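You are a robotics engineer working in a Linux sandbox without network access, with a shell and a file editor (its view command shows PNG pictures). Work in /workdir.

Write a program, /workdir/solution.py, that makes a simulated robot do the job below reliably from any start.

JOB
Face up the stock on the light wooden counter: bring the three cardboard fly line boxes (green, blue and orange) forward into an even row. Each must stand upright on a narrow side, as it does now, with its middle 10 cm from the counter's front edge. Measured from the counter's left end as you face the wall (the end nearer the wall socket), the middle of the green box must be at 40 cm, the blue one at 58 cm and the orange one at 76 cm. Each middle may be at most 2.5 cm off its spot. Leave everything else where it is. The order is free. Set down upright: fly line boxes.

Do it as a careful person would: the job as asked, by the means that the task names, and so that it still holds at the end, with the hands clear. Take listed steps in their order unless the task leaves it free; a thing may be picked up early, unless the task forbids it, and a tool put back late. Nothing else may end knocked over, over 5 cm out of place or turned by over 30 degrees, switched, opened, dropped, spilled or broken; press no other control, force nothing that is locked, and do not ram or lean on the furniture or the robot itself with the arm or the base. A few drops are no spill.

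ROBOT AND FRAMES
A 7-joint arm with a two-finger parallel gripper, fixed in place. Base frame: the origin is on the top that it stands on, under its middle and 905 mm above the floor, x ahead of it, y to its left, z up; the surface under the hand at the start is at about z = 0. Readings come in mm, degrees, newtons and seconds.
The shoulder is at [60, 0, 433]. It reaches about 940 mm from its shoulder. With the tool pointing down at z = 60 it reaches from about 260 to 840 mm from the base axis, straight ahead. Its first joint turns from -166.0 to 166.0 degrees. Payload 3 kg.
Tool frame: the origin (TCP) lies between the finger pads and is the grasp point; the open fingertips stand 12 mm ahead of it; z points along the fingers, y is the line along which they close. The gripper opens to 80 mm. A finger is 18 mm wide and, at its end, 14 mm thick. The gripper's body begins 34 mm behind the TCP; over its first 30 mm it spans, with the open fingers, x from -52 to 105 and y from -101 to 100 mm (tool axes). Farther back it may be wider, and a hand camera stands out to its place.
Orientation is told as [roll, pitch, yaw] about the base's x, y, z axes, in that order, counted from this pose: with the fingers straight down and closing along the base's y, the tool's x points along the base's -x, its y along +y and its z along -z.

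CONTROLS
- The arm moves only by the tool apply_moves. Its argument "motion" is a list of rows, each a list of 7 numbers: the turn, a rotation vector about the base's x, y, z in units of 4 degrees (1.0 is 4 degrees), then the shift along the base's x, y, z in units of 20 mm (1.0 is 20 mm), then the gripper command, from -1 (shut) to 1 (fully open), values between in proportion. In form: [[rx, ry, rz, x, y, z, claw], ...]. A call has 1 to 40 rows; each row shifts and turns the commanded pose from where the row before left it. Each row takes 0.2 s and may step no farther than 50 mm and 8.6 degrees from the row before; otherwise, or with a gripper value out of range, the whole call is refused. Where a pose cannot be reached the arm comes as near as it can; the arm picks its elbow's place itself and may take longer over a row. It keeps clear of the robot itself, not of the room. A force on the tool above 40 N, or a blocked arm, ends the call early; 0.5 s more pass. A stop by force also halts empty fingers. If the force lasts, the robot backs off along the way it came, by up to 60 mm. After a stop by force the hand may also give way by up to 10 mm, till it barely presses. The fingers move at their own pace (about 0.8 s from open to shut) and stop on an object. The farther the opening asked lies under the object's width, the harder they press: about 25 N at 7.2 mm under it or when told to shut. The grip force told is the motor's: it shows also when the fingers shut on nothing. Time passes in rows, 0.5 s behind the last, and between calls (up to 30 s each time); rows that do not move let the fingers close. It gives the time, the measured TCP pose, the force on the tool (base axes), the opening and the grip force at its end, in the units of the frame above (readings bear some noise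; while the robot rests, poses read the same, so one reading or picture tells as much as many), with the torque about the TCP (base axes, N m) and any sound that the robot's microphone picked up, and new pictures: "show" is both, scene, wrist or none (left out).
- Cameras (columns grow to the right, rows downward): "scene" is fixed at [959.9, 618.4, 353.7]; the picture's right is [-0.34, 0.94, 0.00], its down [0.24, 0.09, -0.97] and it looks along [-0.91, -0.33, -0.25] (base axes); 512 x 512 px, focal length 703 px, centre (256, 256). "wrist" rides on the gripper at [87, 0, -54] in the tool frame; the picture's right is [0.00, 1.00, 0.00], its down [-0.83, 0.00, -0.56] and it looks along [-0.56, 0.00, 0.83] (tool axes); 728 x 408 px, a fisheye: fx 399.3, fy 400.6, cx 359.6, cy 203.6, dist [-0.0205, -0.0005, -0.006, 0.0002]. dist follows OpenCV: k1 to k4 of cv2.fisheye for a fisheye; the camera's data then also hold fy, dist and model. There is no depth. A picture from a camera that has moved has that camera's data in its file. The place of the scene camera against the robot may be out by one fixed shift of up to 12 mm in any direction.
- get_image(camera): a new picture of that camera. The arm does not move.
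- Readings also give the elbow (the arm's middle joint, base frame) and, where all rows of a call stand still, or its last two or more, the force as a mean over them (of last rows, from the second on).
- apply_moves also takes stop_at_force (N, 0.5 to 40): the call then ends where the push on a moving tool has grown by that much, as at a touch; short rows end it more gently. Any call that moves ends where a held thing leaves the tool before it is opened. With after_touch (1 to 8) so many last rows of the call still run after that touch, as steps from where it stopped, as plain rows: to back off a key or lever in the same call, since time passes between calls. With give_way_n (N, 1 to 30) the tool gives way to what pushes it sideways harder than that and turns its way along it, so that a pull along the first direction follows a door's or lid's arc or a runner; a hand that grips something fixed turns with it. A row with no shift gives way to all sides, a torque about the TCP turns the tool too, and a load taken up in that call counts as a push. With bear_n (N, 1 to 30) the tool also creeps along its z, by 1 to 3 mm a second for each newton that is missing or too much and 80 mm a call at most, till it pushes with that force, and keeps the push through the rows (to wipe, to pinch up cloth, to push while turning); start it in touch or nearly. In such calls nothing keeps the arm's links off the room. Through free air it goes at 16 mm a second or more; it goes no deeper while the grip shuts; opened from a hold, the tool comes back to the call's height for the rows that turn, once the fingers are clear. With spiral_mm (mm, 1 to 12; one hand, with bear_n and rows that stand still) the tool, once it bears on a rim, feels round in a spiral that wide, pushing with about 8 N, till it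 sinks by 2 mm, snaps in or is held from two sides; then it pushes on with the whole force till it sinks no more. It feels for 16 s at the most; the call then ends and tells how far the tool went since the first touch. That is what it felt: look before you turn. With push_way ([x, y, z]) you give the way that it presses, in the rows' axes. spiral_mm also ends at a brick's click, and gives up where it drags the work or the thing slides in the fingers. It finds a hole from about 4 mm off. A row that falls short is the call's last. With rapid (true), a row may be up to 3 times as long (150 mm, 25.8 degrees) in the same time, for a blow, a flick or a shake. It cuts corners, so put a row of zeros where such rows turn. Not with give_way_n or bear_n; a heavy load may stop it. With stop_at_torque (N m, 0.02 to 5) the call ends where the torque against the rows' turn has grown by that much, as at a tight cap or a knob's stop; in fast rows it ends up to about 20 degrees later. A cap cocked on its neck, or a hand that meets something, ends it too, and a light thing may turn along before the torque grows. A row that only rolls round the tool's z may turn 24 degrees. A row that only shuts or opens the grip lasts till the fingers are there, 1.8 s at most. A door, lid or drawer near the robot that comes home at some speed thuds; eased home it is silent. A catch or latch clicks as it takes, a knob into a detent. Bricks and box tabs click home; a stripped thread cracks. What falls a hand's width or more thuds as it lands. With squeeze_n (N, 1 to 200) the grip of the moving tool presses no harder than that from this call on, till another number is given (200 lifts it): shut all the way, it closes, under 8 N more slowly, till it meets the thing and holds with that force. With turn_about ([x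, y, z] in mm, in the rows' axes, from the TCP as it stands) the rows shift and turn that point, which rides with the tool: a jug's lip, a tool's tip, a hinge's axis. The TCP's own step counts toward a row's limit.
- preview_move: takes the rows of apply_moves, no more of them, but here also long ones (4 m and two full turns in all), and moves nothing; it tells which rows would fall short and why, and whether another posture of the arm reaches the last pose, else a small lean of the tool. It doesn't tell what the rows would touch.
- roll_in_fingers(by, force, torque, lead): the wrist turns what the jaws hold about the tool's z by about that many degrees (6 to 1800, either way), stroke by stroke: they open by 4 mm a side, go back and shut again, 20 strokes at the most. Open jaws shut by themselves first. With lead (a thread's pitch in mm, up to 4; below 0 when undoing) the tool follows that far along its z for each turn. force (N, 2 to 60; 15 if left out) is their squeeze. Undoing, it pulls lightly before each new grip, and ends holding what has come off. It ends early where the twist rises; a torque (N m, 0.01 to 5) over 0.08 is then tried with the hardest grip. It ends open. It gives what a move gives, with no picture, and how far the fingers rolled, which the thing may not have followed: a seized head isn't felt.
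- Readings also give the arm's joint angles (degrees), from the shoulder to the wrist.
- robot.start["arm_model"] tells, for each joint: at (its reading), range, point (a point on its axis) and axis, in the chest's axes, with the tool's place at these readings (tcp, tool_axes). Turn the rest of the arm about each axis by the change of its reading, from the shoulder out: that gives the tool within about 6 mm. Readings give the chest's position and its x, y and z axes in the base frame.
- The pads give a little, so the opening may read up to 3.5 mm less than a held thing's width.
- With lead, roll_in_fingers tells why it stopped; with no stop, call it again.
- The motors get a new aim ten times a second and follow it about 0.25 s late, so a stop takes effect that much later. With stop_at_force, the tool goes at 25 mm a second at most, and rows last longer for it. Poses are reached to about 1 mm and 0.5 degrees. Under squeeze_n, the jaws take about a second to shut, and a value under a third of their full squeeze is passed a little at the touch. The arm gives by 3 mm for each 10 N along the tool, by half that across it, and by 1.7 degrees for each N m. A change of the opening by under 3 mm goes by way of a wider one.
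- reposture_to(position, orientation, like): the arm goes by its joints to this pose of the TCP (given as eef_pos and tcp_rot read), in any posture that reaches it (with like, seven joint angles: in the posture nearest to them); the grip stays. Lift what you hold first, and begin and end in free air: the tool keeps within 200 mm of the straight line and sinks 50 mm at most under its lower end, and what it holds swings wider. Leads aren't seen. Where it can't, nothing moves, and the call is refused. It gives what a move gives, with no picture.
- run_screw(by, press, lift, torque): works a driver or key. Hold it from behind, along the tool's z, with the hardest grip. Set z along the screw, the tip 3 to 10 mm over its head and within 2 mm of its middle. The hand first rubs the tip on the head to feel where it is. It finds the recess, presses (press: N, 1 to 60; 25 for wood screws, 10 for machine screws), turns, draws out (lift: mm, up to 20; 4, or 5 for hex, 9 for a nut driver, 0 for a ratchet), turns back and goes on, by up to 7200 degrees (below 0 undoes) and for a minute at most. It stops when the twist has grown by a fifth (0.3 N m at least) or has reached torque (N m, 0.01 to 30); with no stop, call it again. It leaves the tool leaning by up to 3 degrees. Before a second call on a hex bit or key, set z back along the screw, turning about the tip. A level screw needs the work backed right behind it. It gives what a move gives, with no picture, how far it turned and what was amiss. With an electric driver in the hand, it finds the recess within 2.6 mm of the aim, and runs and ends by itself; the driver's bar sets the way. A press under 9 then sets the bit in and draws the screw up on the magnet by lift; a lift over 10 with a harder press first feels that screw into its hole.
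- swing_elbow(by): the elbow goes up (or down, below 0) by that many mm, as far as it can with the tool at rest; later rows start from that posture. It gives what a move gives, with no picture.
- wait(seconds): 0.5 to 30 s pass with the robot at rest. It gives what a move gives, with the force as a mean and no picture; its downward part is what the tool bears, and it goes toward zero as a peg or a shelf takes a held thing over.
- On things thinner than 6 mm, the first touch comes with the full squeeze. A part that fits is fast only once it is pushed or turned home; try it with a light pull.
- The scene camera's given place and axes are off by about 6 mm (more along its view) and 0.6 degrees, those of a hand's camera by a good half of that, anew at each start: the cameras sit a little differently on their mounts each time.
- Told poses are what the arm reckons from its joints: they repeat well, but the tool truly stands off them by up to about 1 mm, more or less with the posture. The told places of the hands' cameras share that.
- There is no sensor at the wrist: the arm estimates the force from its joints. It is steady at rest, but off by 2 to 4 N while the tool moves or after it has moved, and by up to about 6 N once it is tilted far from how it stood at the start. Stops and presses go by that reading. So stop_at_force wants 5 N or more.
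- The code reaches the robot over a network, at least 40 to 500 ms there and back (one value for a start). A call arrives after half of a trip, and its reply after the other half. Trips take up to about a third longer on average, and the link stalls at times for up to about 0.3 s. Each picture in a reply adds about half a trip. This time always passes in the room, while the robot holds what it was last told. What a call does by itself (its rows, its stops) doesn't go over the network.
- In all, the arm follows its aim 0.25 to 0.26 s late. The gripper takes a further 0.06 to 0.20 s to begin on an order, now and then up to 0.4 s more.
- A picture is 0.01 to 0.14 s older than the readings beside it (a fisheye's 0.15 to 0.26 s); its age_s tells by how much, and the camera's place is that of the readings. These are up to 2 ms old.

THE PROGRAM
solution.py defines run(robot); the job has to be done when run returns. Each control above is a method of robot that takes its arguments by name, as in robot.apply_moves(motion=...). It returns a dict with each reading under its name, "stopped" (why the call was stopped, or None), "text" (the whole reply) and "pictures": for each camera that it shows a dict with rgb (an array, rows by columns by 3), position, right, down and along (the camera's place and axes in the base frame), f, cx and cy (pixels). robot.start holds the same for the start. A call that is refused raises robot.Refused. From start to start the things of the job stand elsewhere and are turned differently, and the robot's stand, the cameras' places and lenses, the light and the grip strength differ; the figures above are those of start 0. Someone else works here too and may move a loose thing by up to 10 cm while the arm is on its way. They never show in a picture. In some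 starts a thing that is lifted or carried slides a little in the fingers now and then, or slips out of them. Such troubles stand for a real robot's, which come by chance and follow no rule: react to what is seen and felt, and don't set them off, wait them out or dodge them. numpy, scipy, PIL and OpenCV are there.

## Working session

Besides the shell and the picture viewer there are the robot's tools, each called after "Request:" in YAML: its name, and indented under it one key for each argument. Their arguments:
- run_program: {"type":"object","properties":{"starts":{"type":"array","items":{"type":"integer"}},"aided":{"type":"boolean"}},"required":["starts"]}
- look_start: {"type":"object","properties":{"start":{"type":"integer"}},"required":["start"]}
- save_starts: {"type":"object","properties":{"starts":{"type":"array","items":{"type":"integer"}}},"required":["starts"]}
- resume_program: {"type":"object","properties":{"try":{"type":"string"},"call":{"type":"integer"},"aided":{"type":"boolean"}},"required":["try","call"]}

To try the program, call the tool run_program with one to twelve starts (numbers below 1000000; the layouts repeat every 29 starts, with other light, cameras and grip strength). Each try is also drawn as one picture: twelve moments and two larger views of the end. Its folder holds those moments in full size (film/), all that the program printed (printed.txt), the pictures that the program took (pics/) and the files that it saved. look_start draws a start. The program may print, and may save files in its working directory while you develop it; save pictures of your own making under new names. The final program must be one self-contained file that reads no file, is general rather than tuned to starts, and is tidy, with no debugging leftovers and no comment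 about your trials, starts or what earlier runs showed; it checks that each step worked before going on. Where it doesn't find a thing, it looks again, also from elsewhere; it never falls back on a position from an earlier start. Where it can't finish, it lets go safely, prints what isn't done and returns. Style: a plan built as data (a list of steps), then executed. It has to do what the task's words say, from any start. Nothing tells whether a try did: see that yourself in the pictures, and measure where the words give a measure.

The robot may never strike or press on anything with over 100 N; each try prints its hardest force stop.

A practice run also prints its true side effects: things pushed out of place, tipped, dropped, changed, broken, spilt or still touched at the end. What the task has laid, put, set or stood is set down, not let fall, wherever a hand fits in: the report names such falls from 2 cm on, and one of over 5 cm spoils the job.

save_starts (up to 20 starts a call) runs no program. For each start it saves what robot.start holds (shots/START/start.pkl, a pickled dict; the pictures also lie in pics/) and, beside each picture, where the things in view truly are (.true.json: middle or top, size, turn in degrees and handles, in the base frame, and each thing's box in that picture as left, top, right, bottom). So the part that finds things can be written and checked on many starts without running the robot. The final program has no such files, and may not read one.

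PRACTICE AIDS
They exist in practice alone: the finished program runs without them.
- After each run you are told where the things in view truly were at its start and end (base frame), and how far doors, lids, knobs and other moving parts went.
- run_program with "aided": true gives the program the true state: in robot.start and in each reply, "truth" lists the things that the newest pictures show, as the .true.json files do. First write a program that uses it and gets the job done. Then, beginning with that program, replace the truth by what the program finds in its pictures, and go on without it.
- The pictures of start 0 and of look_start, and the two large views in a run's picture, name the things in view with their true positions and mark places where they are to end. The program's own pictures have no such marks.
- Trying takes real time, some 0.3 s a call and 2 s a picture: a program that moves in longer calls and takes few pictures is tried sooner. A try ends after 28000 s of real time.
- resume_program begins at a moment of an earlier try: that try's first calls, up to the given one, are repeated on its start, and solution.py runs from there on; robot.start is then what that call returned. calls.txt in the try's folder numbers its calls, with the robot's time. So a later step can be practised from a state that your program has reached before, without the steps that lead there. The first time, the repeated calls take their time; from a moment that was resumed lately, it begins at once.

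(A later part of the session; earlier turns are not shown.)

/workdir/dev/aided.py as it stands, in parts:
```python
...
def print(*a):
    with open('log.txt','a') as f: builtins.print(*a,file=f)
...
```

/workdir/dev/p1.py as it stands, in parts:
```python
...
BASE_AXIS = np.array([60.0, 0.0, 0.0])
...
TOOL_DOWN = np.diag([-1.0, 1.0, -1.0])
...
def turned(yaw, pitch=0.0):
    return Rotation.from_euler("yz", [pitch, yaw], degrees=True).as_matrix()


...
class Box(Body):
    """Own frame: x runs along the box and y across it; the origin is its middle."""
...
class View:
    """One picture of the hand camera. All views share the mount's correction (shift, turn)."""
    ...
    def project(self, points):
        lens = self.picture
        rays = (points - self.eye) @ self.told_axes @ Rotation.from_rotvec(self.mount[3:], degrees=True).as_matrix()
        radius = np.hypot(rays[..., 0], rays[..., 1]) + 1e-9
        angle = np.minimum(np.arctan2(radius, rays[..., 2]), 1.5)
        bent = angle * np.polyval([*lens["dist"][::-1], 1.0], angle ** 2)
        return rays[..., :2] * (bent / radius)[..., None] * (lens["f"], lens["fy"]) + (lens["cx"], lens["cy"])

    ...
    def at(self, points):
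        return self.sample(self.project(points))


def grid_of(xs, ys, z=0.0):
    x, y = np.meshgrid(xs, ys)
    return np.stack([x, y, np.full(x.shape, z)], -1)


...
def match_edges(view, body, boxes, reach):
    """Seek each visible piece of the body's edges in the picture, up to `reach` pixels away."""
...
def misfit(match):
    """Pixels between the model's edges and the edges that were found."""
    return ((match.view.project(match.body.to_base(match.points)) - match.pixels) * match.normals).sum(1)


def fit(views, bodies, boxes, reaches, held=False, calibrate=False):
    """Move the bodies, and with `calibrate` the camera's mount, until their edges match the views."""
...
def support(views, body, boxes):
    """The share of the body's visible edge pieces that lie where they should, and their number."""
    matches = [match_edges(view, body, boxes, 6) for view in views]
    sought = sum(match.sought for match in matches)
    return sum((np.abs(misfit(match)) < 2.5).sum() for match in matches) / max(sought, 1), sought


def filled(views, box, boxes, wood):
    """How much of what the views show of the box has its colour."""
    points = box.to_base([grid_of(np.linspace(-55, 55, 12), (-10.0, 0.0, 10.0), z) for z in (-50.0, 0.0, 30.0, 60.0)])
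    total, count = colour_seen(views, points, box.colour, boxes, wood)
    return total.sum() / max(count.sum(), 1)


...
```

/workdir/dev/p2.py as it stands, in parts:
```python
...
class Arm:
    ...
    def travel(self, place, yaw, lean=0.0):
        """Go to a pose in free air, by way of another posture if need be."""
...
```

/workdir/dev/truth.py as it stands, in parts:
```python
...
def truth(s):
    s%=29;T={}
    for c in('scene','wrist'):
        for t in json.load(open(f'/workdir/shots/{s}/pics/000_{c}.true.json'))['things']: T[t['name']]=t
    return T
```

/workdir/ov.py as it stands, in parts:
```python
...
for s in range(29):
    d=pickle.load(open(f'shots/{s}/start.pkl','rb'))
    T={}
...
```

```bash
cd /workdir && ls runs/009_start50 runs/009_start50/film; tail -32 runs/009_start50/calls.txt | cut -c1-150
```

```text
runs/009_start50:
calls.pkl
calls.txt
film
film.png
log.txt
pics
printed.txt
shots.pkl
solution.py

runs/009_start50/film:
00_0s.png
01_14s.png
02_23s.png
03_34s.png
04_46s.png
05_58s.png
06_63s.png
07_75s.png
08_90s.png
09_102s.png
10_108s.png
11_119s.png
38 63.7 s get_image
39 65.4 s apply_moves
40 68.6 s apply_moves
41 69.0 s get_image
42 71.3 s apply_moves
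43 73.6 s apply_moves
44 75.3 s apply_moves
45 77.2 s apply_moves
46 78.8 s apply_moves
47 79.2 s get_image
48 81.8 s apply_moves
49 82.2 s get_image
50 85.1 s apply_moves
51 89.6 s apply_moves
52 90.0 s get_image
53 91.7 s apply_moves
54 94.3 s apply_moves
55 96.8 s apply_moves
56 97.2 s get_image
57 98.9 s apply_moves
58 101.8 s apply_moves
59 102.3 s get_image
60 104.3 s apply_moves
61 106.6 s apply_moves
62 108.3 s apply_moves
63 110.2 s apply_moves
64 111.8 s apply_moves
65 112.2 s get_image
66 115.5 s apply_moves
67 115.9 s get_image
68 118.3 s apply_moves
69 118.7 s get_image
```

Request:
look_start:
  start: 50

```text
t: 0.0
eef_pos: [431.8, 221.3, 330.3]
tcp_rot: [-0.1, 0.1, -0.1]
force: [0.0, 0.0, 0.0]
wrist_torque: [0.0, 0.0, 0.0]
width: 80.0
gripper_force: 0.0
joint angles: [28.6, -11.0, 2.2, 147.4, 0.6, 43.8, 30.4]
elbow: [76.9, 13.0, 758.9]
chest position: [-0.0, -0.1, 433.0]
chest axes: [[1.0, 0.0, 0.0], [0.0, 1.0, 0.0], [0.0, 0.0, 1.0]]
pictures: runs/010_start50/pics/000_scene.png, runs/010_start50/pics/000_wrist.png
```

View /workdir/runs/009_start50/film.png

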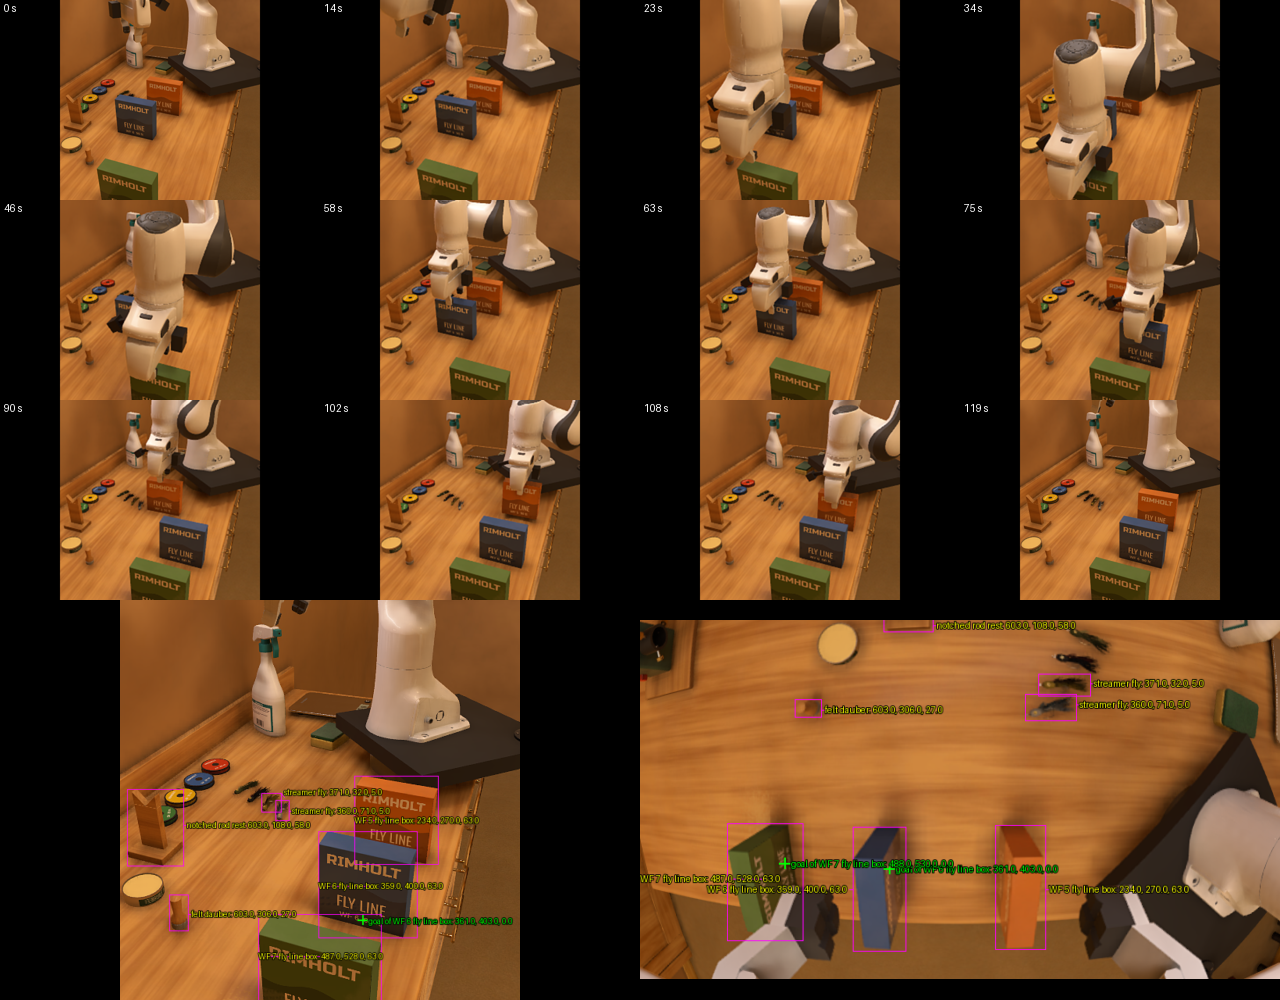

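```bash
cd /workdir && cat > solution.py <<'E'
import numpy as np
def run(robot):
    r=robot.start
    print(r['joint angles'],r['elbow'],r['eef_pos'])
    r=robot.swing_elbow(by=150)
    print(r['text'])
    try:
        r=robot.swing_elbow(by=150)
        print(r['text'])
    except robot.Refused as e: print('refused',e)
E
```

```text
(no output)
```

Request:
resume_program:
  try: "009_start50"
  call: 65

```text
start 50: the program ran to its end; ended at 116 s after 2 calls; force stops 0; side effects: none; picture: runs/011_start50/film.png
truly, at the start (base frame, mm): WF 5 fly line box middle [292.0, 139.0, 63.0], turned 135.0 degrees; rigging counter top [361.0, 134.0, 0.0], turned 135.0 degrees; WF 6 fly line box middle [433.0, 230.0, 63.0], turned 135.0 degrees; WF 7 fly line box middle [551.0, 504.0, 63.0], turned 135.0 degrees; notched rod rest middle [603.0, 108.0, 58.0], turned 135.0 degrees; felt dauber middle [603.0, 306.0, 27.0], turned 135.0 degrees; streamer fly middle [360.0, 71.0, 5.0], turned -119.0 degrees; streamer fly middle [371.0, 32.0, 5.0], turned -131.0 degrees; ferrule wax tin middle [639.0, 214.0, 8.0], turned -135.0 degrees; streamer fly middle [382.0, -7.0, 5.0], turned -143.0 degrees; tippet spool middle [577.0, 0.0, 6.0], turned -104.0 degrees; streamer fly middle [393.0, -47.0, 5.0], turned -155.0 degrees; tippet spool middle [527.0, -56.0, 6.0], turned -121.0 degrees
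truly, at the end (base frame, mm): WF 5 fly line box middle [234.0, 270.0, 63.0], turned 135.0 degrees; rigging counter top [361.0, 134.0, 0.0], turned 135.0 degrees; WF 6 fly line box middle [359.0, 400.0, 63.0], turned 135.0 degrees; WF 7 fly line box middle [487.0, 528.0, 63.0], turned 135.0 degrees; streamer fly middle [360.0, 71.0, 5.0], turned -119.0 degrees; streamer fly middle [371.0, 32.0, 5.0], turned -131.0 degrees; streamer fly middle [382.0, -7.0, 5.0], turned -143.0 degrees; felt dauber middle [603.0, 306.0, 27.0], turned 135.0 degrees; streamer fly middle [393.0, -47.0, 5.0], turned -155.0 degrees; notched rod rest middle [603.0, 108.0, 58.0], turned 135.0 degrees; ferrule wax tin middle [639.0, 214.0, 8.0], turned -135.0 degrees
truly, parts that move: turner chuck turns from 0 (shut) to 360 (open) degrees: 0 at the start, 0 to 0 on the way, 0 at the end
[-15.3, -22.1, 86.4, 163.9, 52.7, 27.7, -113.3] [-28.1, 109.8, 728.0] [239.5, 283.1, 204.9]
t: 114.5
eef_pos: [239.5, 283.1, 205.3]
tcp_rot: [0.1, 0.1, 134.8]
force: [-1.3, -1.0, -0.9]
wrist_torque: [0.12, -0.23, -0.03]
width: 61.3
gripper_force: 0.0
joint angles: [15.7, -6.7, 46.3, 167.4, 15.4, 18.0, -87.7]
elbow: [63.0, 63.0, 754.0]
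out of reach, approached as far as the arm can: row 1
chest position: [-0.0, -0.1, 433.0]
chest axes: [[1.0, 0.0, 0.0], [0.0, 1.0, 0.0], [0.0, 0.0, 1.0]]
t: 115.7
eef_pos: [239.5, 283.1, 205.4]
tcp_rot: [0.1, 0.1, 134.8]
force: [-1.4, -0.5, -0.6]
wrist_torque: [0.06, -0.25, -0.02]
width: 61.3
gripper_force: 0.0
joint angles: [15.6, -6.7, 46.4, 167.3, 15.5, 18.0, -87.7]
elbow: [63.0, 63.0, 754.0]
out of reach, approached as far as the arm can: row 1
chest position: [-0.0, -0.1, 433.0]
chest axes: [[1.0, 0.0, 0.0], [0.0, 1.0, 0.0], [0.0, 0.0, 1.0]]
```

```bash
cd /workdir && cat dev/p1.py dev/p2.py > solution.py && cat >> solution.py <<'E'
def run(robot):
    arm=Arm(robot)
    def p(s): print(s,np.round(arm.reading['joint angles']),arm.reading['elbow'],arm.reading['eef_pos'])
    p('start')
    arm.reading=robot.swing_elbow(by=150); p('swing')
    arm.travel(np.array([559.,384,400]),135,22); p('st1')
    arm.travel(np.array([394.,224,400]),135,22); p('st2')
    arm.reading=robot.swing_elbow(by=150); p('swing')
    # reposture test
    arm.travel(np.array([347.,172,205]),135,0); p('hover')
    arm.travel(np.array([292.,138,160]),135,0); p('low')
    arm.travel(np.array([347.,172,205]),135,0); p('hover')
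    place=np.array([559.,384,400]); yaw=135; turn=turned(135,22)
    bearing = np.degrees(np.arctan2(place[1], place[0] - BASE_AXIS[0]))
    like = [bearing, 0, 0, 130, 0, 45, (bearing - yaw + 225) % 360 - 225]
    arm.reading = robot.reposture_to(position=[*place[:2], max(place[2], 380.0)], like=like, orientation=list(Rotation.from_matrix(turn).as_euler("xyz", degrees=True)))
    print(arm.reading['text'])
E
```

```text
(no output)
```

Request:
resume_program:
  try: "009_start50"
  call: 65

```text
start 50: the program ran to its end; ended at 133 s after 8 calls; force stops 0; side effects: none; picture: runs/012_start50/film.png
truly, at the start (base frame, mm): WF 5 fly line box middle [292.0, 139.0, 63.0], turned 135.0 degrees; rigging counter top [361.0, 134.0, 0.0], turned 135.0 degrees; WF 6 fly line box middle [433.0, 230.0, 63.0], turned 135.0 degrees; WF 7 fly line box middle [551.0, 504.0, 63.0], turned 135.0 degrees; notched rod rest middle [603.0, 108.0, 58.0], turned 135.0 degrees; felt dauber middle [603.0, 306.0, 27.0], turned 135.0 degrees; streamer fly middle [360.0, 71.0, 5.0], turned -119.0 degrees; streamer fly middle [371.0, 32.0, 5.0], turned -131.0 degrees; ferrule wax tin middle [639.0, 214.0, 8.0], turned -135.0 degrees; streamer fly middle [382.0, -7.0, 5.0], turned -143.0 degrees; tippet spool middle [577.0, 0.0, 6.0], turned -104.0 degrees; streamer fly middle [393.0, -47.0, 5.0], turned -155.0 degrees; tippet spool middle [527.0, -56.0, 6.0], turned -121.0 degrees
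truly, at the end (base frame, mm): WF 5 fly line box middle [234.0, 270.0, 63.0], turned 135.0 degrees; rigging counter top [361.0, 134.0, 0.0], turned 135.0 degrees; WF 6 fly line box middle [359.0, 400.0, 63.0], turned 135.0 degrees; WF 7 fly line box middle [487.0, 528.0, 63.0], turned 135.0 degrees; felt dauber middle [603.0, 306.0, 27.0], turned 135.0 degrees; first chuck thumbscrew middle [886.0, 391.0, 136.0], turned to 0.0 degrees (shut 0.0, open 3600.0); rod turner plug middle [861.0, 171.0, 175.0], turned -135.0 degrees; ferrule wax tin middle [639.0, 214.0, 8.0], turned -135.0 degrees; third chuck thumbscrew middle [864.0, 413.0, 82.0], turned to -0.0 degrees (shut 0.0, open 3600.0); turner chuck middle [894.0, 399.0, 100.0], turned to 0.0 degrees (shut 0.0, open 360.0)
truly, parts that move: first chuck thumbscrew turns from 0 (shut) to 3600 (open) degrees: 0 at the start, 0 to 0 on the way, 0 at the end; third chuck thumbscrew turns from 0 (shut) to 3600 (open) degrees: -0 at the start, -0 to -0 on the way, -0 at the end; turner chuck turns from 0 (shut) to 360 (open) degrees: 0 at the start, 0 to 0 on the way, 0 at the end
start [ -15.  -22.   86.  164.   53.   28. -113.] [-28.2, 110.1, 728.1] [239.6, 282.9, 204.8]
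swing [ 16.  -7.  46. 167.  15.  18. -88.] [63.1, 62.9, 753.8] [239.6, 282.9, 205.2]
st1 [  8.  20.  40. 103. -38.  67. -72.] [217.0, 75.0, 710.1] [558.7, 384.2, 399.8]
st2 [ 10. -28.  31. 150. -10.  52. -91.] [-32.0, 27.1, 744.8] [393.3, 224.2, 400.0]
swing [ 19. -26.  22. 150. -16.  53. -86.] [-16.0, 7.2, 751.1] [393.4, 224.1, 399.9]
hover [  24.   -5.    7.  168.    3.   17. -106.] [105.0, 31.9, 755.2] [347.6, 171.8, 205.2]
low [ -46.  -32.  103.  169.   85.   31. -160.] [-10.9, 187.8, 690.0] [291.7, 137.4, 160.3]
hover [ -44.  -37.   91.  162.   68.   40. -150.] [-18.1, 191.2, 686.1] [347.0, 172.2, 204.6]
t: 133.3
eef_pos: [559.2, 384.4, 399.9]
tcp_rot: [0.1, 22.1, 135.2]
force: [-1.0, -0.9, -0.5]
wrist_torque: [0.13, 0.02, 0.05]
width: 80.0
gripper_force: 0.0
joint angles: [61.6, 16.4, -20.4, 104.5, -19.0, 60.4, -83.7]
elbow: [163.0, 130.0, 713.9]
chest position: [-0.0, -0.1, 433.0]
chest axes: [[1.0, 0.0, 0.0], [0.0, 1.0, 0.0], [0.0, 0.0, 1.0]]
```

```bash
cd /workdir && cat dev/truth.py; cat dev/geo.py; python3 dev/geo.py | head -60
```

```text
import json,numpy as np
def truth(s):
    s%=29;T={}
    for c in('scene','wrist'):
        for t in json.load(open(f'/workdir/shots/{s}/pics/000_{c}.true.json'))['things']: T[t['name']]=t
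    return T
import pickle,numpy as np,cv2
from PIL import Image
def proj(c,P):
    M=np.array([c['right'],c['down'],c['along']]); q=(P-c['position'])@M.T
    if 'dist' in c:
        r=np.hypot(q[...,0],q[...,1])+1e-9; t=np.arctan2(r,q[...,2]); k=c['dist']; td=t*(1+k[0]*t**2+k[1]*t**4+k[2]*t**6+k[3]*t**8)
        return np.stack([c['cx']+c['f']*td*q[...,0]/r,c['cy']+c['fy']*td*q[...,1]/r],-1)
    return np.stack([c['cx']+c['f']*q[...,0]/q[...,2],c['cy']+c['f']*q[...,1]/q[...,2]],-1)
def samp(c,P):
    uv=proj(c,P).astype(np.float32); return cv2.remap(c['rgb'],uv[...,0],uv[...,1],cv2.INTER_CUBIC)
if __name__=='__main__':
    d=pickle.load(open('shots/0/start.pkl','rb')); p=np.array(d['eef_pos'])
    y,z=np.meshgrid(np.arange(-80,80,.25),np.arange(50,-25,-.25))
    ims=[]
    for c,x in((d['pictures']['scene'],9),(d['pictures']['wrist'],-9)):
        im=samp(c,p+np.stack([y*0+x,y,z],-1)); im[::40,::4]=255; im[::4,::40]=255; ims.append(im)
    A=np.vstack(ims)
    ims=[]
    for s in (6,4):
        S=pickle.load(open(f'runs/004_start{s}/shots.pkl','rb'))
        x,y=np.meshgrid(np.arange(0,400,4/3),np.arange(200,-200,-4/3))
        im=samp(S[5][0],np.stack([x,y,x*0+100],-1)); im[::75,::4]=255; im[::4,::75]=255; ims.append(im)
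    Image.fromarray(np.hstack([A,np.vstack(ims)])).save('pics/m.png')
```

```bash
cd /workdir && cat > dev/lay.py <<'E'
import sys,json,numpy as np,glob,re
sys.path.insert(0,'dev')
from truth import truth
def d(a): return np.array([np.cos(np.radians(a)),np.sin(np.radians(a))])
print(truth(0)['rigging counter'])
for s in range(29):
    T=truth(s); c=T['rigging counter']; yaw=[v for k,v in c.items() if 'turn' in k][0]; top=np.array(c['top'][:2])
    corner=top+770*d(yaw-90)+290*d(yaw)
    o=[]
    for k in ('WF 7','WF 6','WF 5','felt','ferrule','notched'):
        t=[v for n,v in T.items() if n.startswith(k)]
        if not t: o.append(k+' ?'); continue
        p=np.array(t[0]['middle'][:2])-corner
        o.append('%s %4.0f %4.0f'%(k,-p@d(yaw-90),-p@d(yaw)))
    print(s,yaw,' | '.join(o))
E
python3 dev/lay.py; for d in runs/008* runs/009*; do echo $d $(grep -A1 -m1 '^find_boxes' $d/log.txt | tail -1 | cut -c1-110); done; python3 - <<'E'
import sys; sys.path.insert(0,'dev')
from truth import truth
for s in (14,21,3,6,11,12,13,16,17,18,20,23,24,25,50,8):
    T=truth(s); print(s,[ [v['middle'][:2] for n,v in T.items() if n.startswith(k)] for k in ('WF 7','WF 6','WF 5')])
E
```

```text
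{'name': 'rigging counter', 'top': [325.0, 170.0, 0.0], 'size': [540.0, 1480.0], 'yaw': 135.0}
runs/008_start14 {'green': [769.5, -16.0, 90.3], 'blue': [636.5, -142.1, 90.7], 'orange': [355.0, -99.3, 90.7]} [1118.1 13
runs/008_start21 {'green': [551.6, 505.9, 134.9], 'orange': [291.3, 140.7, 135.0], 'blue': [434.0, 230.9, 135.0]} [700.9 88
runs/008_start3 {'green': [500.3, 578.2, 134.7], 'orange': [333.9, 193.7, 134.9], 'blue': [549.5, 310.6, 134.8]} [736.3 91
runs/008_start6 {'green': [553.2, 411.8, 135.2], 'blue': [446.5, 242.2, 135.4], 'orange': [394.0, 218.1, 135.1]} [696.3 88
runs/009_start11 {'orange': [391.5, 314.0, 135.6], 'green': [489.9, 598.3, 135.1], 'blue': [519.3, 347.9, 135.1]} [734.5 98
runs/009_start12 {'green': [568.4, 469.2, 134.9], 'blue': [537.0, 357.2, 135.0], 'orange': [329.6, 193.9, 135.1]} [734.1 91
runs/009_start13 {'green': [596.5, 520.8, 135.0], 'blue': [481.0, 354.1, 135.1], 'orange': [318.1, 222.2, 135.0]} [700.1 95
runs/009_start16 {'green': [592.6, 574.7, 134.9], 'orange': [382.3, 265.7, 135.2], 'blue': [526.4, 351.6, 135.1]} [768.5 95
runs/009_start17 {'green': [592.6, 495.5, 134.8], 'blue': [506.6, 276.0, 135.0], 'orange': [455.2, 229.2, 134.9]} [740.4 91
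runs/009_start18 {'green': [558.6, 562.5, 135.2], 'orange': [331.0, 259.0, 135.1], 'blue': [490.2, 356.2, 135.0]} [734.2 98
runs/009_start20 {'green': [574.3, 532.6, 135.0], 'blue': [487.8, 361.0, 135.0], 'orange': [310.6, 247.5, 135.1]} [699.2 95
runs/009_start23 {'green': [663.7, 497.2, 134.6], 'orange': [370.5, 242.5, 135.1], 'blue': [528.4, 321.9, 135.0]} [733.4 91
runs/009_start24 {'green': [658.6, 26.3, 90.5], 'blue': [543.4, -119.6, 90.4], 'orange': [339.9, -109.0, 90.3]} [1115.1 12
runs/009_start25 {'green': [596.8, 499.1, 134.8], 'blue': [561.3, 381.5, 135.0], 'orange': [349.1, 222.5, 134.9]} [734.8 91
runs/009_start50 {'green': [551.0, 503.0, 134.9], 'blue': [433.5, 228.4, 134.9], 'orange': [291.2, 137.8, 135.1]} [699.5 88
runs/009_start8 {'green': [629.3, 544.4, 134.8], 'blue': [528.2, 386.9, 134.8], 'orange': [370.6, 234.6, 134.8]} [738.1 91Traceback (most recent call last):
  File "/workdir/dev/lay.py", line 7, in <module>
    T=truth(s); c=T['rigging counter']; yaw=[v for k,v in c.items() if 'turn' in k][0]; top=np.array(c['top'][:2])
                                            ~~~~~~~~~~~~~~~~~~~~~~~~~~~~~~~~~~~~~~~^^^
IndexError: list index out of range
Traceback (most recent call last):
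  File "<stdin>", line 4, in <module>
KeyError: 'middle'
```

```bash
cd /workdir && python3 - <<'E'
import sys; sys.path.insert(0,'dev')
from truth import truth
for k,v in truth(0).items(): print(v)
E
```

```text
{'name': 'WF 5 fly line box', 'centre': [256.0, 198.0, 63.0], 'size': [125.0, 35.0, 125.0], 'yaw': 135.0, 'tilt': 0, 'foot_top_z': [0.0, 125.0], 'box': [66, 112, 185, 281]}
{'name': 'rigging counter', 'top': [325.0, 170.0, 0.0], 'size': [540.0, 1480.0], 'yaw': 135.0}
{'name': 'WF 6 fly line box', 'centre': [428.0, 346.0, 63.0], 'size': [125.0, 35.0, 125.0], 'yaw': 135.0, 'tilt': 0, 'foot_top_z': [0.0, 125.0], 'box': [222, 245, 332, 387]}
{'name': 'WF 7 fly line box', 'centre': [518.0, 467.0, 63.0], 'size': [125.0, 35.0, 125.0], 'yaw': 135.0, 'tilt': 0, 'foot_top_z': [0.0, 125.0], 'box': [335, 297, 436, 418]}
```

```bash
cd /workdir && cat > dev/lay.py <<'E'
import sys,json,numpy as np,glob,re
sys.path.insert(0,'dev')
from truth import truth
def d(a): return np.array([np.cos(np.radians(a)),np.sin(np.radians(a))])
for s in range(29):
    T=truth(s); c=T['rigging counter']; yaw=c['yaw']; top=np.array(c['top'][:2])
    corner=top+770*d(yaw-90)+290*d(yaw)
    o=[];b=[]
    for k in ('WF 7','WF 6','WF 5','felt'):
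        t=[v for n,v in T.items() if n.startswith(k)]
        if not t: o.append('    ?    '); continue
        p=np.array(t[0]['centre'][:2])-corner
        o.append('%4.0f %4.0f'%(-p@d(yaw-90),-p@d(yaw))); b.append(np.array(t[0]['centre'][:2]).astype(int).tolist())
    print('%2d %3d'%(s,yaw),' | '.join(o),b[:3])
E
python3 dev/lay.py
```

```text
 0 135  424  216 |  573  238 |  799  221 |     ?     [[518, 467], [428, 346], [256, 198]]
 1 135  450  137 |  620  257 |  725  234 |  400  340 [[479, 540], [444, 334], [353, 276]]
 2 135  439  109 |  541  216 |  694  297 |     ?     [[537, 567], [541, 419], [490, 254]]
 3 135  409   75 |  563  299 |  798  231 |  448  340 [[499, 577], [549, 310], [334, 192]]
 4  90  376  151 |  632  250 |  790  228 |  455  340 [[794, 29], [538, -70], [380, -48]]
 5 135  407  221 |  597  281 |  733  282 |     ?     [[604, 546], [512, 369], [416, 272]]
 6 135  437  230 |  631  274 |  687  255 |     ?     [[554, 412], [448, 243], [395, 218]]
 7 135  368  208 |  583  292 |  708  271 |     ?     [[622, 512], [530, 301], [426, 227]]Traceback (most recent call last):
  File "/workdir/dev/lay.py", line 6, in <module>
    T=truth(s); c=T['rigging counter']; yaw=c['yaw']; top=np.array(c['top'][:2])
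                  ~^^^^^^^^^^^^^^^^^^^
KeyError: 'rigging counter'
```

```bash
cd /workdir && sed -i "s/    T=truth(s); c=T\['rigging counter'\]/    T=truth(s); c=T.get('rigging counter',dict(yaw=135,top=[0,0]))/" dev/lay.py && python3 dev/lay.py | tail -21
```

```text
 8 135  -59  348 |  123  388 |  341  385 |   -4  500 [[627, 545], [527, 388], [371, 236]]
 9 135  332  194 |  520  255 |  709  255 |     ?     [[603, 583], [513, 407], [379, 273]]
10 135  479  219 |  622  258 |  726  311 |     ?     [[551, 426], [478, 297], [442, 186]]
11 135   -1  212 |  155  409 |  269  343 |     ?     [[490, 600], [519, 351], [392, 317]]
12 135  436  200 |  537  257 |  797  226 |  444  340 [[569, 470], [538, 358], [332, 196]]
13 135  381  233 |  580  269 |  788  248 |  528  339 [[596, 520], [481, 354], [318, 222]]
14  90  349  147 |  482  272 |  762  227 |  408  340 [[771, -17], [638, -142], [358, -97]]
15 135  329  196 |  504  304 |  710  223 |     ?     [[606, 583], [559, 383], [356, 295]]
16 135  -55  305 |  148  415 |  311  374 |     ?     [[594, 573], [528, 351], [384, 265]]
17 135    4  356 |  219  451 |  288  447 |     ?     [[588, 495], [503, 276], [452, 230]]
18 135  427  178 |  621  275 |  801  231 |  449  339 [[559, 562], [491, 356], [332, 260]]
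19 135  390  200 |  515  251 |  697  253 |     ?     [[601, 502], [549, 378], [421, 248]]
20 135  388  211 |  570  271 |  775  226 |     ?     [[575, 531], [489, 360], [312, 247]]
21 135  374  163 |  651  273 |  815  238 |  477  339 [[551, 504], [433, 230], [292, 139]]
22 135  352  148 |  630  228 |  830  230 |     ?     [[591, 566], [451, 313], [311, 170]]
23 135  348  248 |  567  277 |  734  220 |     ?     [[665, 498], [530, 323], [372, 245]]
24 135  284  738 |  469  758 |  605  607 |  445  912 [[660, 27], [544, -118], [341, -107]]
25 135  394  199 |  502  257 |  764  221 |  430  340 [[598, 500], [562, 383], [351, 223]]
26  90  437  211 |  508  291 |  756  212 |     ?     [[783, -31], [712, -111], [464, -32]]
27 135  444  231 |  564  269 |  784  215 |  472  340 [[585, 442], [527, 330], [333, 213]]
28 135  430  190 |  604  214 |  805  233 |     ?     [[601, 516], [495, 376], [366, 221]]
```

Request:
save_starts:
  starts: [1000,1001,1002,1003,1004,1005,1006,1007,1008,1009,1010,1011,1012,1013,1014,1015,1016,1017,1018,1019]

```text
shots/1000: start.pkl, pics/000_scene.true.json, pics/000_wrist.true.json
shots/1001: start.pkl, pics/000_scene.true.json, pics/000_wrist.true.json
shots/1002: start.pkl, pics/000_scene.true.json, pics/000_wrist.true.json
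shots/1003: start.pkl, pics/000_scene.true.json, pics/000_wrist.true.json
shots/1004: start.pkl, pics/000_scene.true.json, pics/000_wrist.true.json
shots/1005: start.pkl, pics/000_scene.true.json, pics/000_wrist.true.json
shots/1006: start.pkl, pics/000_scene.true.json, pics/000_wrist.true.json
shots/1007: start.pkl, pics/000_scene.true.json, pics/000_wrist.true.json
shots/1008: start.pkl, pics/000_scene.true.json, pics/000_wrist.true.json
shots/1009: start.pkl, pics/000_scene.true.json, pics/000_wrist.true.json
shots/1010: start.pkl, pics/000_scene.true.json, pics/000_wrist.true.json
shots/1011: start.pkl, pics/000_scene.true.json, pics/000_wrist.true.json
shots/1012: start.pkl, pics/000_scene.true.json, pics/000_wrist.true.json
shots/1013: start.pkl, pics/000_scene.true.json, pics/000_wrist.true.json
shots/1014: start.pkl, pics/000_scene.true.json, pics/000_wrist.true.json
shots/1015: start.pkl, pics/000_scene.true.json, pics/000_wrist.true.json
shots/1016: start.pkl, pics/000_scene.true.json, pics/000_wrist.true.json
shots/1017: start.pkl, pics/000_scene.true.json, pics/000_wrist.true.json
shots/1018: start.pkl, pics/000_scene.true.json, pics/000_wrist.true.json
shots/1019: start.pkl, pics/000_scene.true.json, pics/000_wrist.true.json
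```

Request:
save_starts:
  starts: [1020,1021,1022,1023,1024,1025,1026,1027,1028,1029,1030,1031,1032,1033,1034,1035,1036,1037,1038,1039]

```text
shots/1020: start.pkl, pics/000_scene.true.json, pics/000_wrist.true.json
shots/1021: start.pkl, pics/000_scene.true.json, pics/000_wrist.true.json
shots/1022: start.pkl, pics/000_scene.true.json, pics/000_wrist.true.json
shots/1023: start.pkl, pics/000_scene.true.json, pics/000_wrist.true.json
shots/1024: start.pkl, pics/000_scene.true.json, pics/000_wrist.true.json
shots/1025: start.pkl, pics/000_scene.true.json, pics/000_wrist.true.json
shots/1026: start.pkl, pics/000_scene.true.json, pics/000_wrist.true.json
shots/1027: start.pkl, pics/000_scene.true.json, pics/000_wrist.true.json
shots/1028: start.pkl, pics/000_scene.true.json, pics/000_wrist.true.json
shots/1029: start.pkl, pics/000_scene.true.json, pics/000_wrist.true.json
shots/1030: start.pkl, pics/000_scene.true.json, pics/000_wrist.true.json
shots/1031: start.pkl, pics/000_scene.true.json, pics/000_wrist.true.json
shots/1032: start.pkl, pics/000_scene.true.json, pics/000_wrist.true.json
shots/1033: start.pkl, pics/000_scene.true.json, pics/000_wrist.true.json
shots/1034: start.pkl, pics/000_scene.true.json, pics/000_wrist.true.json
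shots/1035: start.pkl, pics/000_scene.true.json, pics/000_wrist.true.json
shots/1036: start.pkl, pics/000_scene.true.json, pics/000_wrist.true.json
shots/1037: start.pkl, pics/000_scene.true.json, pics/000_wrist.true.json
shots/1038: start.pkl, pics/000_scene.true.json, pics/000_wrist.true.json
shots/1039: start.pkl, pics/000_scene.true.json, pics/000_wrist.true.json
```

Request:
save_starts:
  starts: [1040,1041,1042,1043,1044,1045,1046,1047,1048,1049,1050,1051,1052,1053,1054,1055,1056,1057,1058,1059]

```text
shots/1040: start.pkl, pics/000_scene.true.json, pics/000_wrist.true.json
shots/1041: start.pkl, pics/000_scene.true.json, pics/000_wrist.true.json
shots/1042: start.pkl, pics/000_scene.true.json, pics/000_wrist.true.json
shots/1043: start.pkl, pics/000_scene.true.json, pics/000_wrist.true.json
shots/1044: start.pkl, pics/000_scene.true.json, pics/000_wrist.true.json
shots/1045: start.pkl, pics/000_scene.true.json, pics/000_wrist.true.json
shots/1046: start.pkl, pics/000_scene.true.json, pics/000_wrist.true.json
shots/1047: start.pkl, pics/000_scene.true.json, pics/000_wrist.true.json
shots/1048: start.pkl, pics/000_scene.true.json, pics/000_wrist.true.json
shots/1049: start.pkl, pics/000_scene.true.json, pics/000_wrist.true.json
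shots/1050: start.pkl, pics/000_scene.true.json, pics/000_wrist.true.json
shots/1051: start.pkl, pics/000_scene.true.json, pics/000_wrist.true.json
shots/1052: start.pkl, pics/000_scene.true.json, pics/000_wrist.true.json
shots/1053: start.pkl, pics/000_scene.true.json, pics/000_wrist.true.json
shots/1054: start.pkl, pics/000_scene.true.json, pics/000_wrist.true.json
shots/1055: start.pkl, pics/000_scene.true.json, pics/000_wrist.true.json
shots/1056: start.pkl, pics/000_scene.true.json, pics/000_wrist.true.json
shots/1057: start.pkl, pics/000_scene.true.json, pics/000_wrist.true.json
shots/1058: start.pkl, pics/000_scene.true.json, pics/000_wrist.true.json
shots/1059: start.pkl, pics/000_scene.true.json, pics/000_wrist.true.json
```

Request:
save_starts:
  starts: [1060,1061,1062,1063,1064,1065,1066,1067,1068,1069,1070,1071,1072,1073,1074,1075,1076,1077,1078,1079]

```text
shots/1060: start.pkl, pics/000_scene.true.json, pics/000_wrist.true.json
shots/1061: start.pkl, pics/000_scene.true.json, pics/000_wrist.true.json
shots/1062: start.pkl, pics/000_scene.true.json, pics/000_wrist.true.json
shots/1063: start.pkl, pics/000_scene.true.json, pics/000_wrist.true.json
shots/1064: start.pkl, pics/000_scene.true.json, pics/000_wrist.true.json
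shots/1065: start.pkl, pics/000_scene.true.json, pics/000_wrist.true.json
shots/1066: start.pkl, pics/000_scene.true.json, pics/000_wrist.true.json
shots/1067: start.pkl, pics/000_scene.true.json, pics/000_wrist.true.json
shots/1068: start.pkl, pics/000_scene.true.json, pics/000_wrist.true.json
shots/1069: start.pkl, pics/000_scene.true.json, pics/000_wrist.true.json
shots/1070: start.pkl, pics/000_scene.true.json, pics/000_wrist.true.json
shots/1071: start.pkl, pics/000_scene.true.json, pics/000_wrist.true.json
shots/1072: start.pkl, pics/000_scene.true.json, pics/000_wrist.true.json
shots/1073: start.pkl, pics/000_scene.true.json, pics/000_wrist.true.json
shots/1074: start.pkl, pics/000_scene.true.json, pics/000_wrist.true.json
shots/1075: start.pkl, pics/000_scene.true.json, pics/000_wrist.true.json
shots/1076: start.pkl, pics/000_scene.true.json, pics/000_wrist.true.json
shots/1077: start.pkl, pics/000_scene.true.json, pics/000_wrist.true.json
shots/1078: start.pkl, pics/000_scene.true.json, pics/000_wrist.true.json
shots/1079: start.pkl, pics/000_scene.true.json, pics/000_wrist.true.json
```

Request:
save_starts:
  starts: [1080,1081,1082,1083,1084,1085,1086,1087,1088,1089,1090,1091,1092,1093,1094,1095,1096,1097,1098,1099]

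```text
shots/1080: start.pkl, pics/000_scene.true.json, pics/000_wrist.true.json
shots/1081: start.pkl, pics/000_scene.true.json, pics/000_wrist.true.json
shots/1082: start.pkl, pics/000_scene.true.json, pics/000_wrist.true.json
shots/1083: start.pkl, pics/000_scene.true.json, pics/000_wrist.true.json
shots/1084: start.pkl, pics/000_scene.true.json, pics/000_wrist.true.json
shots/1085: start.pkl, pics/000_scene.true.json, pics/000_wrist.true.json
shots/1086: start.pkl, pics/000_scene.true.json, pics/000_wrist.true.json
shots/1087: start.pkl, pics/000_scene.true.json, pics/000_wrist.true.json
shots/1088: start.pkl, pics/000_scene.true.json, pics/000_wrist.true.json
shots/1089: start.pkl, pics/000_scene.true.json, pics/000_wrist.true.json
shots/1090: start.pkl, pics/000_scene.true.json, pics/000_wrist.true.json
shots/1091: start.pkl, pics/000_scene.true.json, pics/000_wrist.true.json
shots/1092: start.pkl, pics/000_scene.true.json, pics/000_wrist.true.json
shots/1093: start.pkl, pics/000_scene.true.json, pics/000_wrist.true.json
shots/1094: start.pkl, pics/000_scene.true.json, pics/000_wrist.true.json
shots/1095: start.pkl, pics/000_scene.true.json, pics/000_wrist.true.json
shots/1096: start.pkl, pics/000_scene.true.json, pics/000_wrist.true.json
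shots/1097: start.pkl, pics/000_scene.true.json, pics/000_wrist.true.json
shots/1098: start.pkl, pics/000_scene.true.json, pics/000_wrist.true.json
shots/1099: start.pkl, pics/000_scene.true.json, pics/000_wrist.true.json
```

```bash
cd /workdir && cat > dev/light.py <<'E'
import sys,json,pickle,numpy as np,cv2
sys.path.insert(0,'dev')
from p1 import *
from PIL import Image
rows=[];thumbs=[]
for s in range(1000,1100):
    d=pickle.load(open(f'shots/{s}/start.pkl','rb')); T={}
    for c in('scene','wrist'):
        for t in json.load(open(f'shots/{s}/pics/000_{c}.true.json'))['things']: T[t['name']]=t
    turn=Rotation.from_euler('xyz',d['tcp_rot'],degrees=True).as_matrix()
    pic=d['pictures']['wrist']
    v=View(pic,np.zeros(6),np.array(d['eef_pos']),turn@TOOL_DOWN,d['width'])
    boxes=[Box(c,T[n]['centre'],T[n]['yaw']) for c,n in (('green','WF 7 fly line box'),('blue','WF 6 fly line box'),('orange','WF 5 fly line box')) if n in T]
    m=np.mean([b.place for b in boxes],0)
    rgb,seen=v.at(grid_of(np.arange(-120,120,6.),np.arange(-300,300,6.))@turned(boxes[0].yaw).T+(m[0],m[1],0))
    rgb=rgb[seen]
    wood=np.median(rgb/rgb[:,:1],0)
    g=np.asarray(pic['rgb'],np.float32)[...,1]; noise=np.median(np.abs(g-cv2.GaussianBlur(g,(0,0),1.5)))
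    o={}
    for b in boxes:
        if support([v],b,boxes)[1]<20: continue
        fit([v],[b],boxes,(12,6,4)); o[b.colour]=(round(float(support([v],b,boxes)[0]),2),int(support([v],b,boxes)[1]),round(float(filled([v],b,boxes,wood)),2))
    rows.append((s,np.median(rgb,0)-8,noise,o))
    im=cv2.resize(np.asarray(pic['rgb']),(150,84),interpolation=cv2.INTER_AREA); cv2.putText(im,str(s),(2,12),0,.4,(255,255,255)); thumbs.append(im)
Image.fromarray(np.vstack([np.hstack(thumbs[i:i+10]) for i in range(0,100,10)])).save('pics/light.png')
for s,w,n,o in rows:
    if any(x[0]<.7 or x[2]<.55 for x in o.values()): print(s,w.round(),round(float(n),2),o)
for name,key in (('dark',lambda r:r[1].sum()),('bright',lambda r:-r[1][0]),('noisy',lambda r:-r[2]/r[1][1]),('warm',lambda r:r[1][2]/r[1][0]),('cold',lambda r:-r[1][2]/r[1][0])):
    print(name,[(r[0],r[1].round().astype(int).tolist(),round(float(r[2]),1)) for r in sorted(rows,key=key)[:4]])
E
python3 dev/light.py
```

```text
1003 [168.  94.  39.] 1.42 {'green': (1.0, 59, 0.8), 'blue': (0.5, 22, 0.74), 'orange': (1.0, 49, 0.91)}
1013 [159. 102.  52.] 1.6 {'green': (0.77, 39, 0.75), 'blue': (0.63, 51, 0.79), 'orange': (0.67, 21, 1.0)}
1039 [162. 104.  56.] 0.84 {'green': (0.81, 26, 0.57), 'blue': (0.66, 56, 0.74)}
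1095 [160. 102.  47.] 0.88 {'green': (1.0, 56, 0.78), 'blue': (0.63, 41, 0.79)}
dark [(1023, [105, 67, 32], 1.1), (1086, [105, 71, 34], 0.9), (1038, [110, 69, 34], 0.8), (1069, [101, 74, 40], 0.9)]
bright [(1066, [246, 161, 73], 1.0), (1040, [231, 152, 71], 1.8), (1007, [221, 136, 60], 1.3), (1025, [212, 131, 60], 0.9)]
noisy [(1012, [119, 72, 34], 1.8), (1072, [124, 84, 46], 1.8), (1054, [119, 82, 38], 1.7), (1030, [140, 80, 37], 1.6)]
warm [(1067, [123, 67, 27], 1.2), (1061, [154, 85, 35], 0.8), (1003, [168, 94, 39], 1.4), (1011, [147, 82, 35], 1.0)]
cold [(1069, [101, 74, 40], 0.9), (1044, [126, 85, 47], 1.1), (1072, [124, 84, 46], 1.8), (1028, [121, 85, 42], 0.7)]
```

View /workdir/pics/light.png

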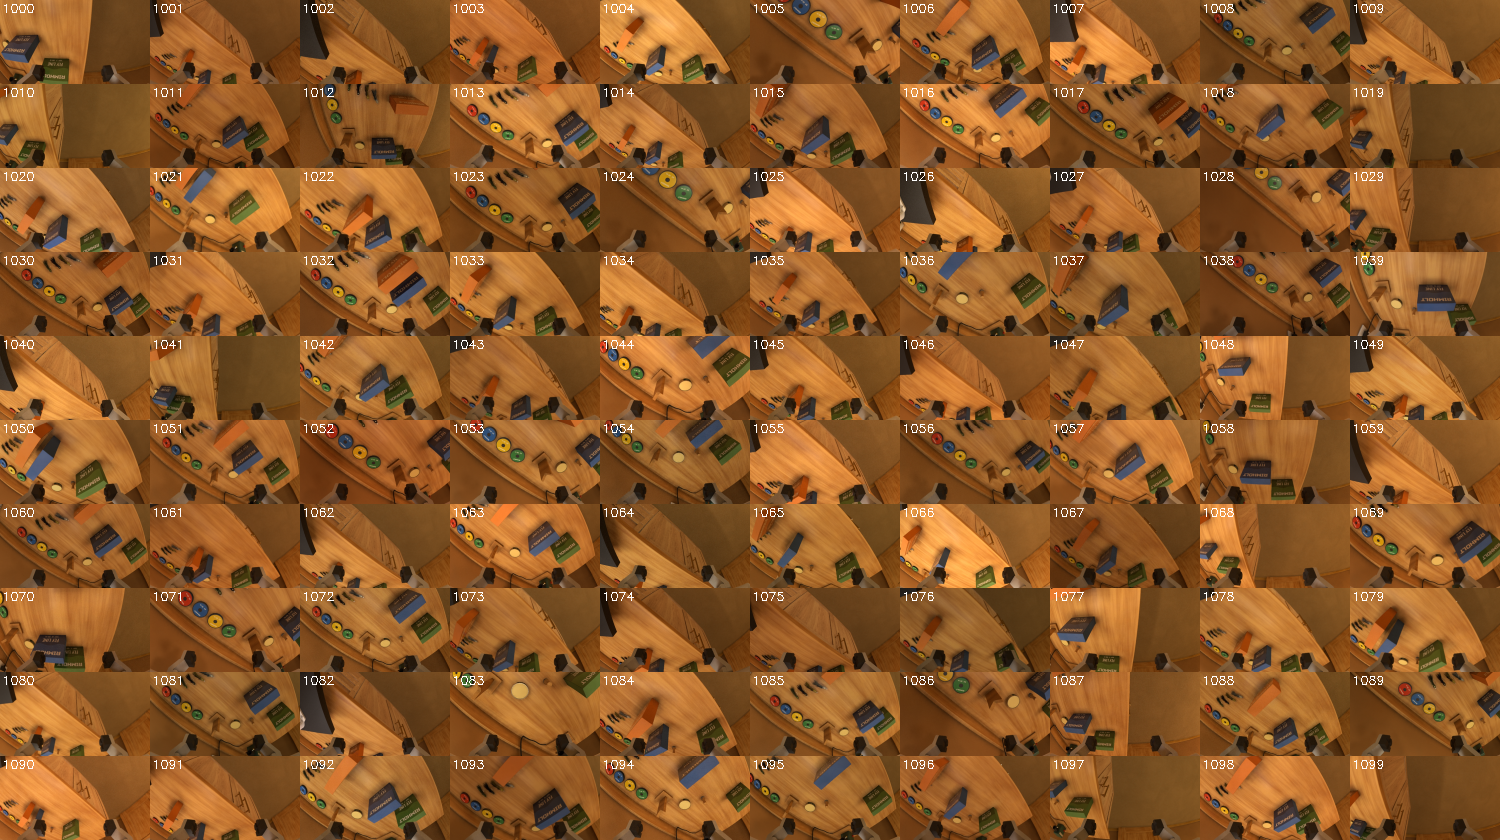

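```bash
cd /workdir && cat > dev/vis.py <<'E'
import sys,json,pickle,numpy as np,cv2
sys.path.insert(0,'dev')
from p1 import *
from PIL import Image
def crop(v,b,boxes,Z=2.0,S=240):
    c=v.project(b.place); M=np.array([[Z,0,S-Z*(c[0]-.5)],[0,Z,S-Z*(c[1]-.5)]])
    im=cv2.warpAffine(np.asarray(v.picture['rgb']),M,(2*S,2*S),flags=cv2.INTER_CUBIC)
    im=(255*(im/255.)**.7).astype(np.uint8)
    m=match_edges(v,b,boxes,6)
    for p,e in zip(m.pixels,misfit(m)):
        cv2.circle(im,tuple(np.round((p-c)*Z+S).astype(int).tolist()),2,(0,255,0) if abs(e)<2.5 else (255,0,0),-1)
    return im
if __name__=='__main__':
  ims=[]
  for s in (1013,1039,1095,1003):
    d=pickle.load(open(f'shots/{s}/start.pkl','rb')); T={}
    for c in('scene','wrist'):
        for t in json.load(open(f'shots/{s}/pics/000_{c}.true.json'))['things']: T[t['name']]=t
    turn=Rotation.from_euler('xyz',d['tcp_rot'],degrees=True).as_matrix()
    v=View(d['pictures']['wrist'],np.zeros(6),np.array(d['eef_pos']),turn@TOOL_DOWN,d['width'])
    boxes=[Box(c,T[n]['centre'],T[n]['yaw']) for c,n in (('green','WF 7 fly line box'),('blue','WF 6 fly line box'),('orange','WF 5 fly line box')) if n in T]
    b=boxes[1]; fit([v],[b],boxes,(12,6,4)); ims.append(crop(v,b,boxes))
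  S=pickle.load(open('runs/009_start50/shots.pkl','rb'))
  boxes=[Box(k,p,p[2]) for k,p in {'green': [485.8, 530.3, 134.7], 'blue': [357.6, 401.6, 134.6], 'orange': [231.2, 271.0, 134.7]}.items()]
  for sh in S[-2:]:
    turn=Rotation.from_euler('xyz',sh['rot'],degrees=True).as_matrix()
    v=View(sh['pic'],sh['mount'],np.array(sh['pos']),turn@TOOL_DOWN,sh['width']); ims.append(crop(v,boxes[1],boxes)); print(support([v],boxes[1],boxes))
  Image.fromarray(np.vstack([np.hstack(ims[:3]),np.hstack(ims[3:])])).save('pics/vis.png')
E
python3 dev/vis.py
```

```text
(np.float64(0.7083333333333334), np.int64(48))
(np.float64(0.6610169491525424), np.int64(59))
```

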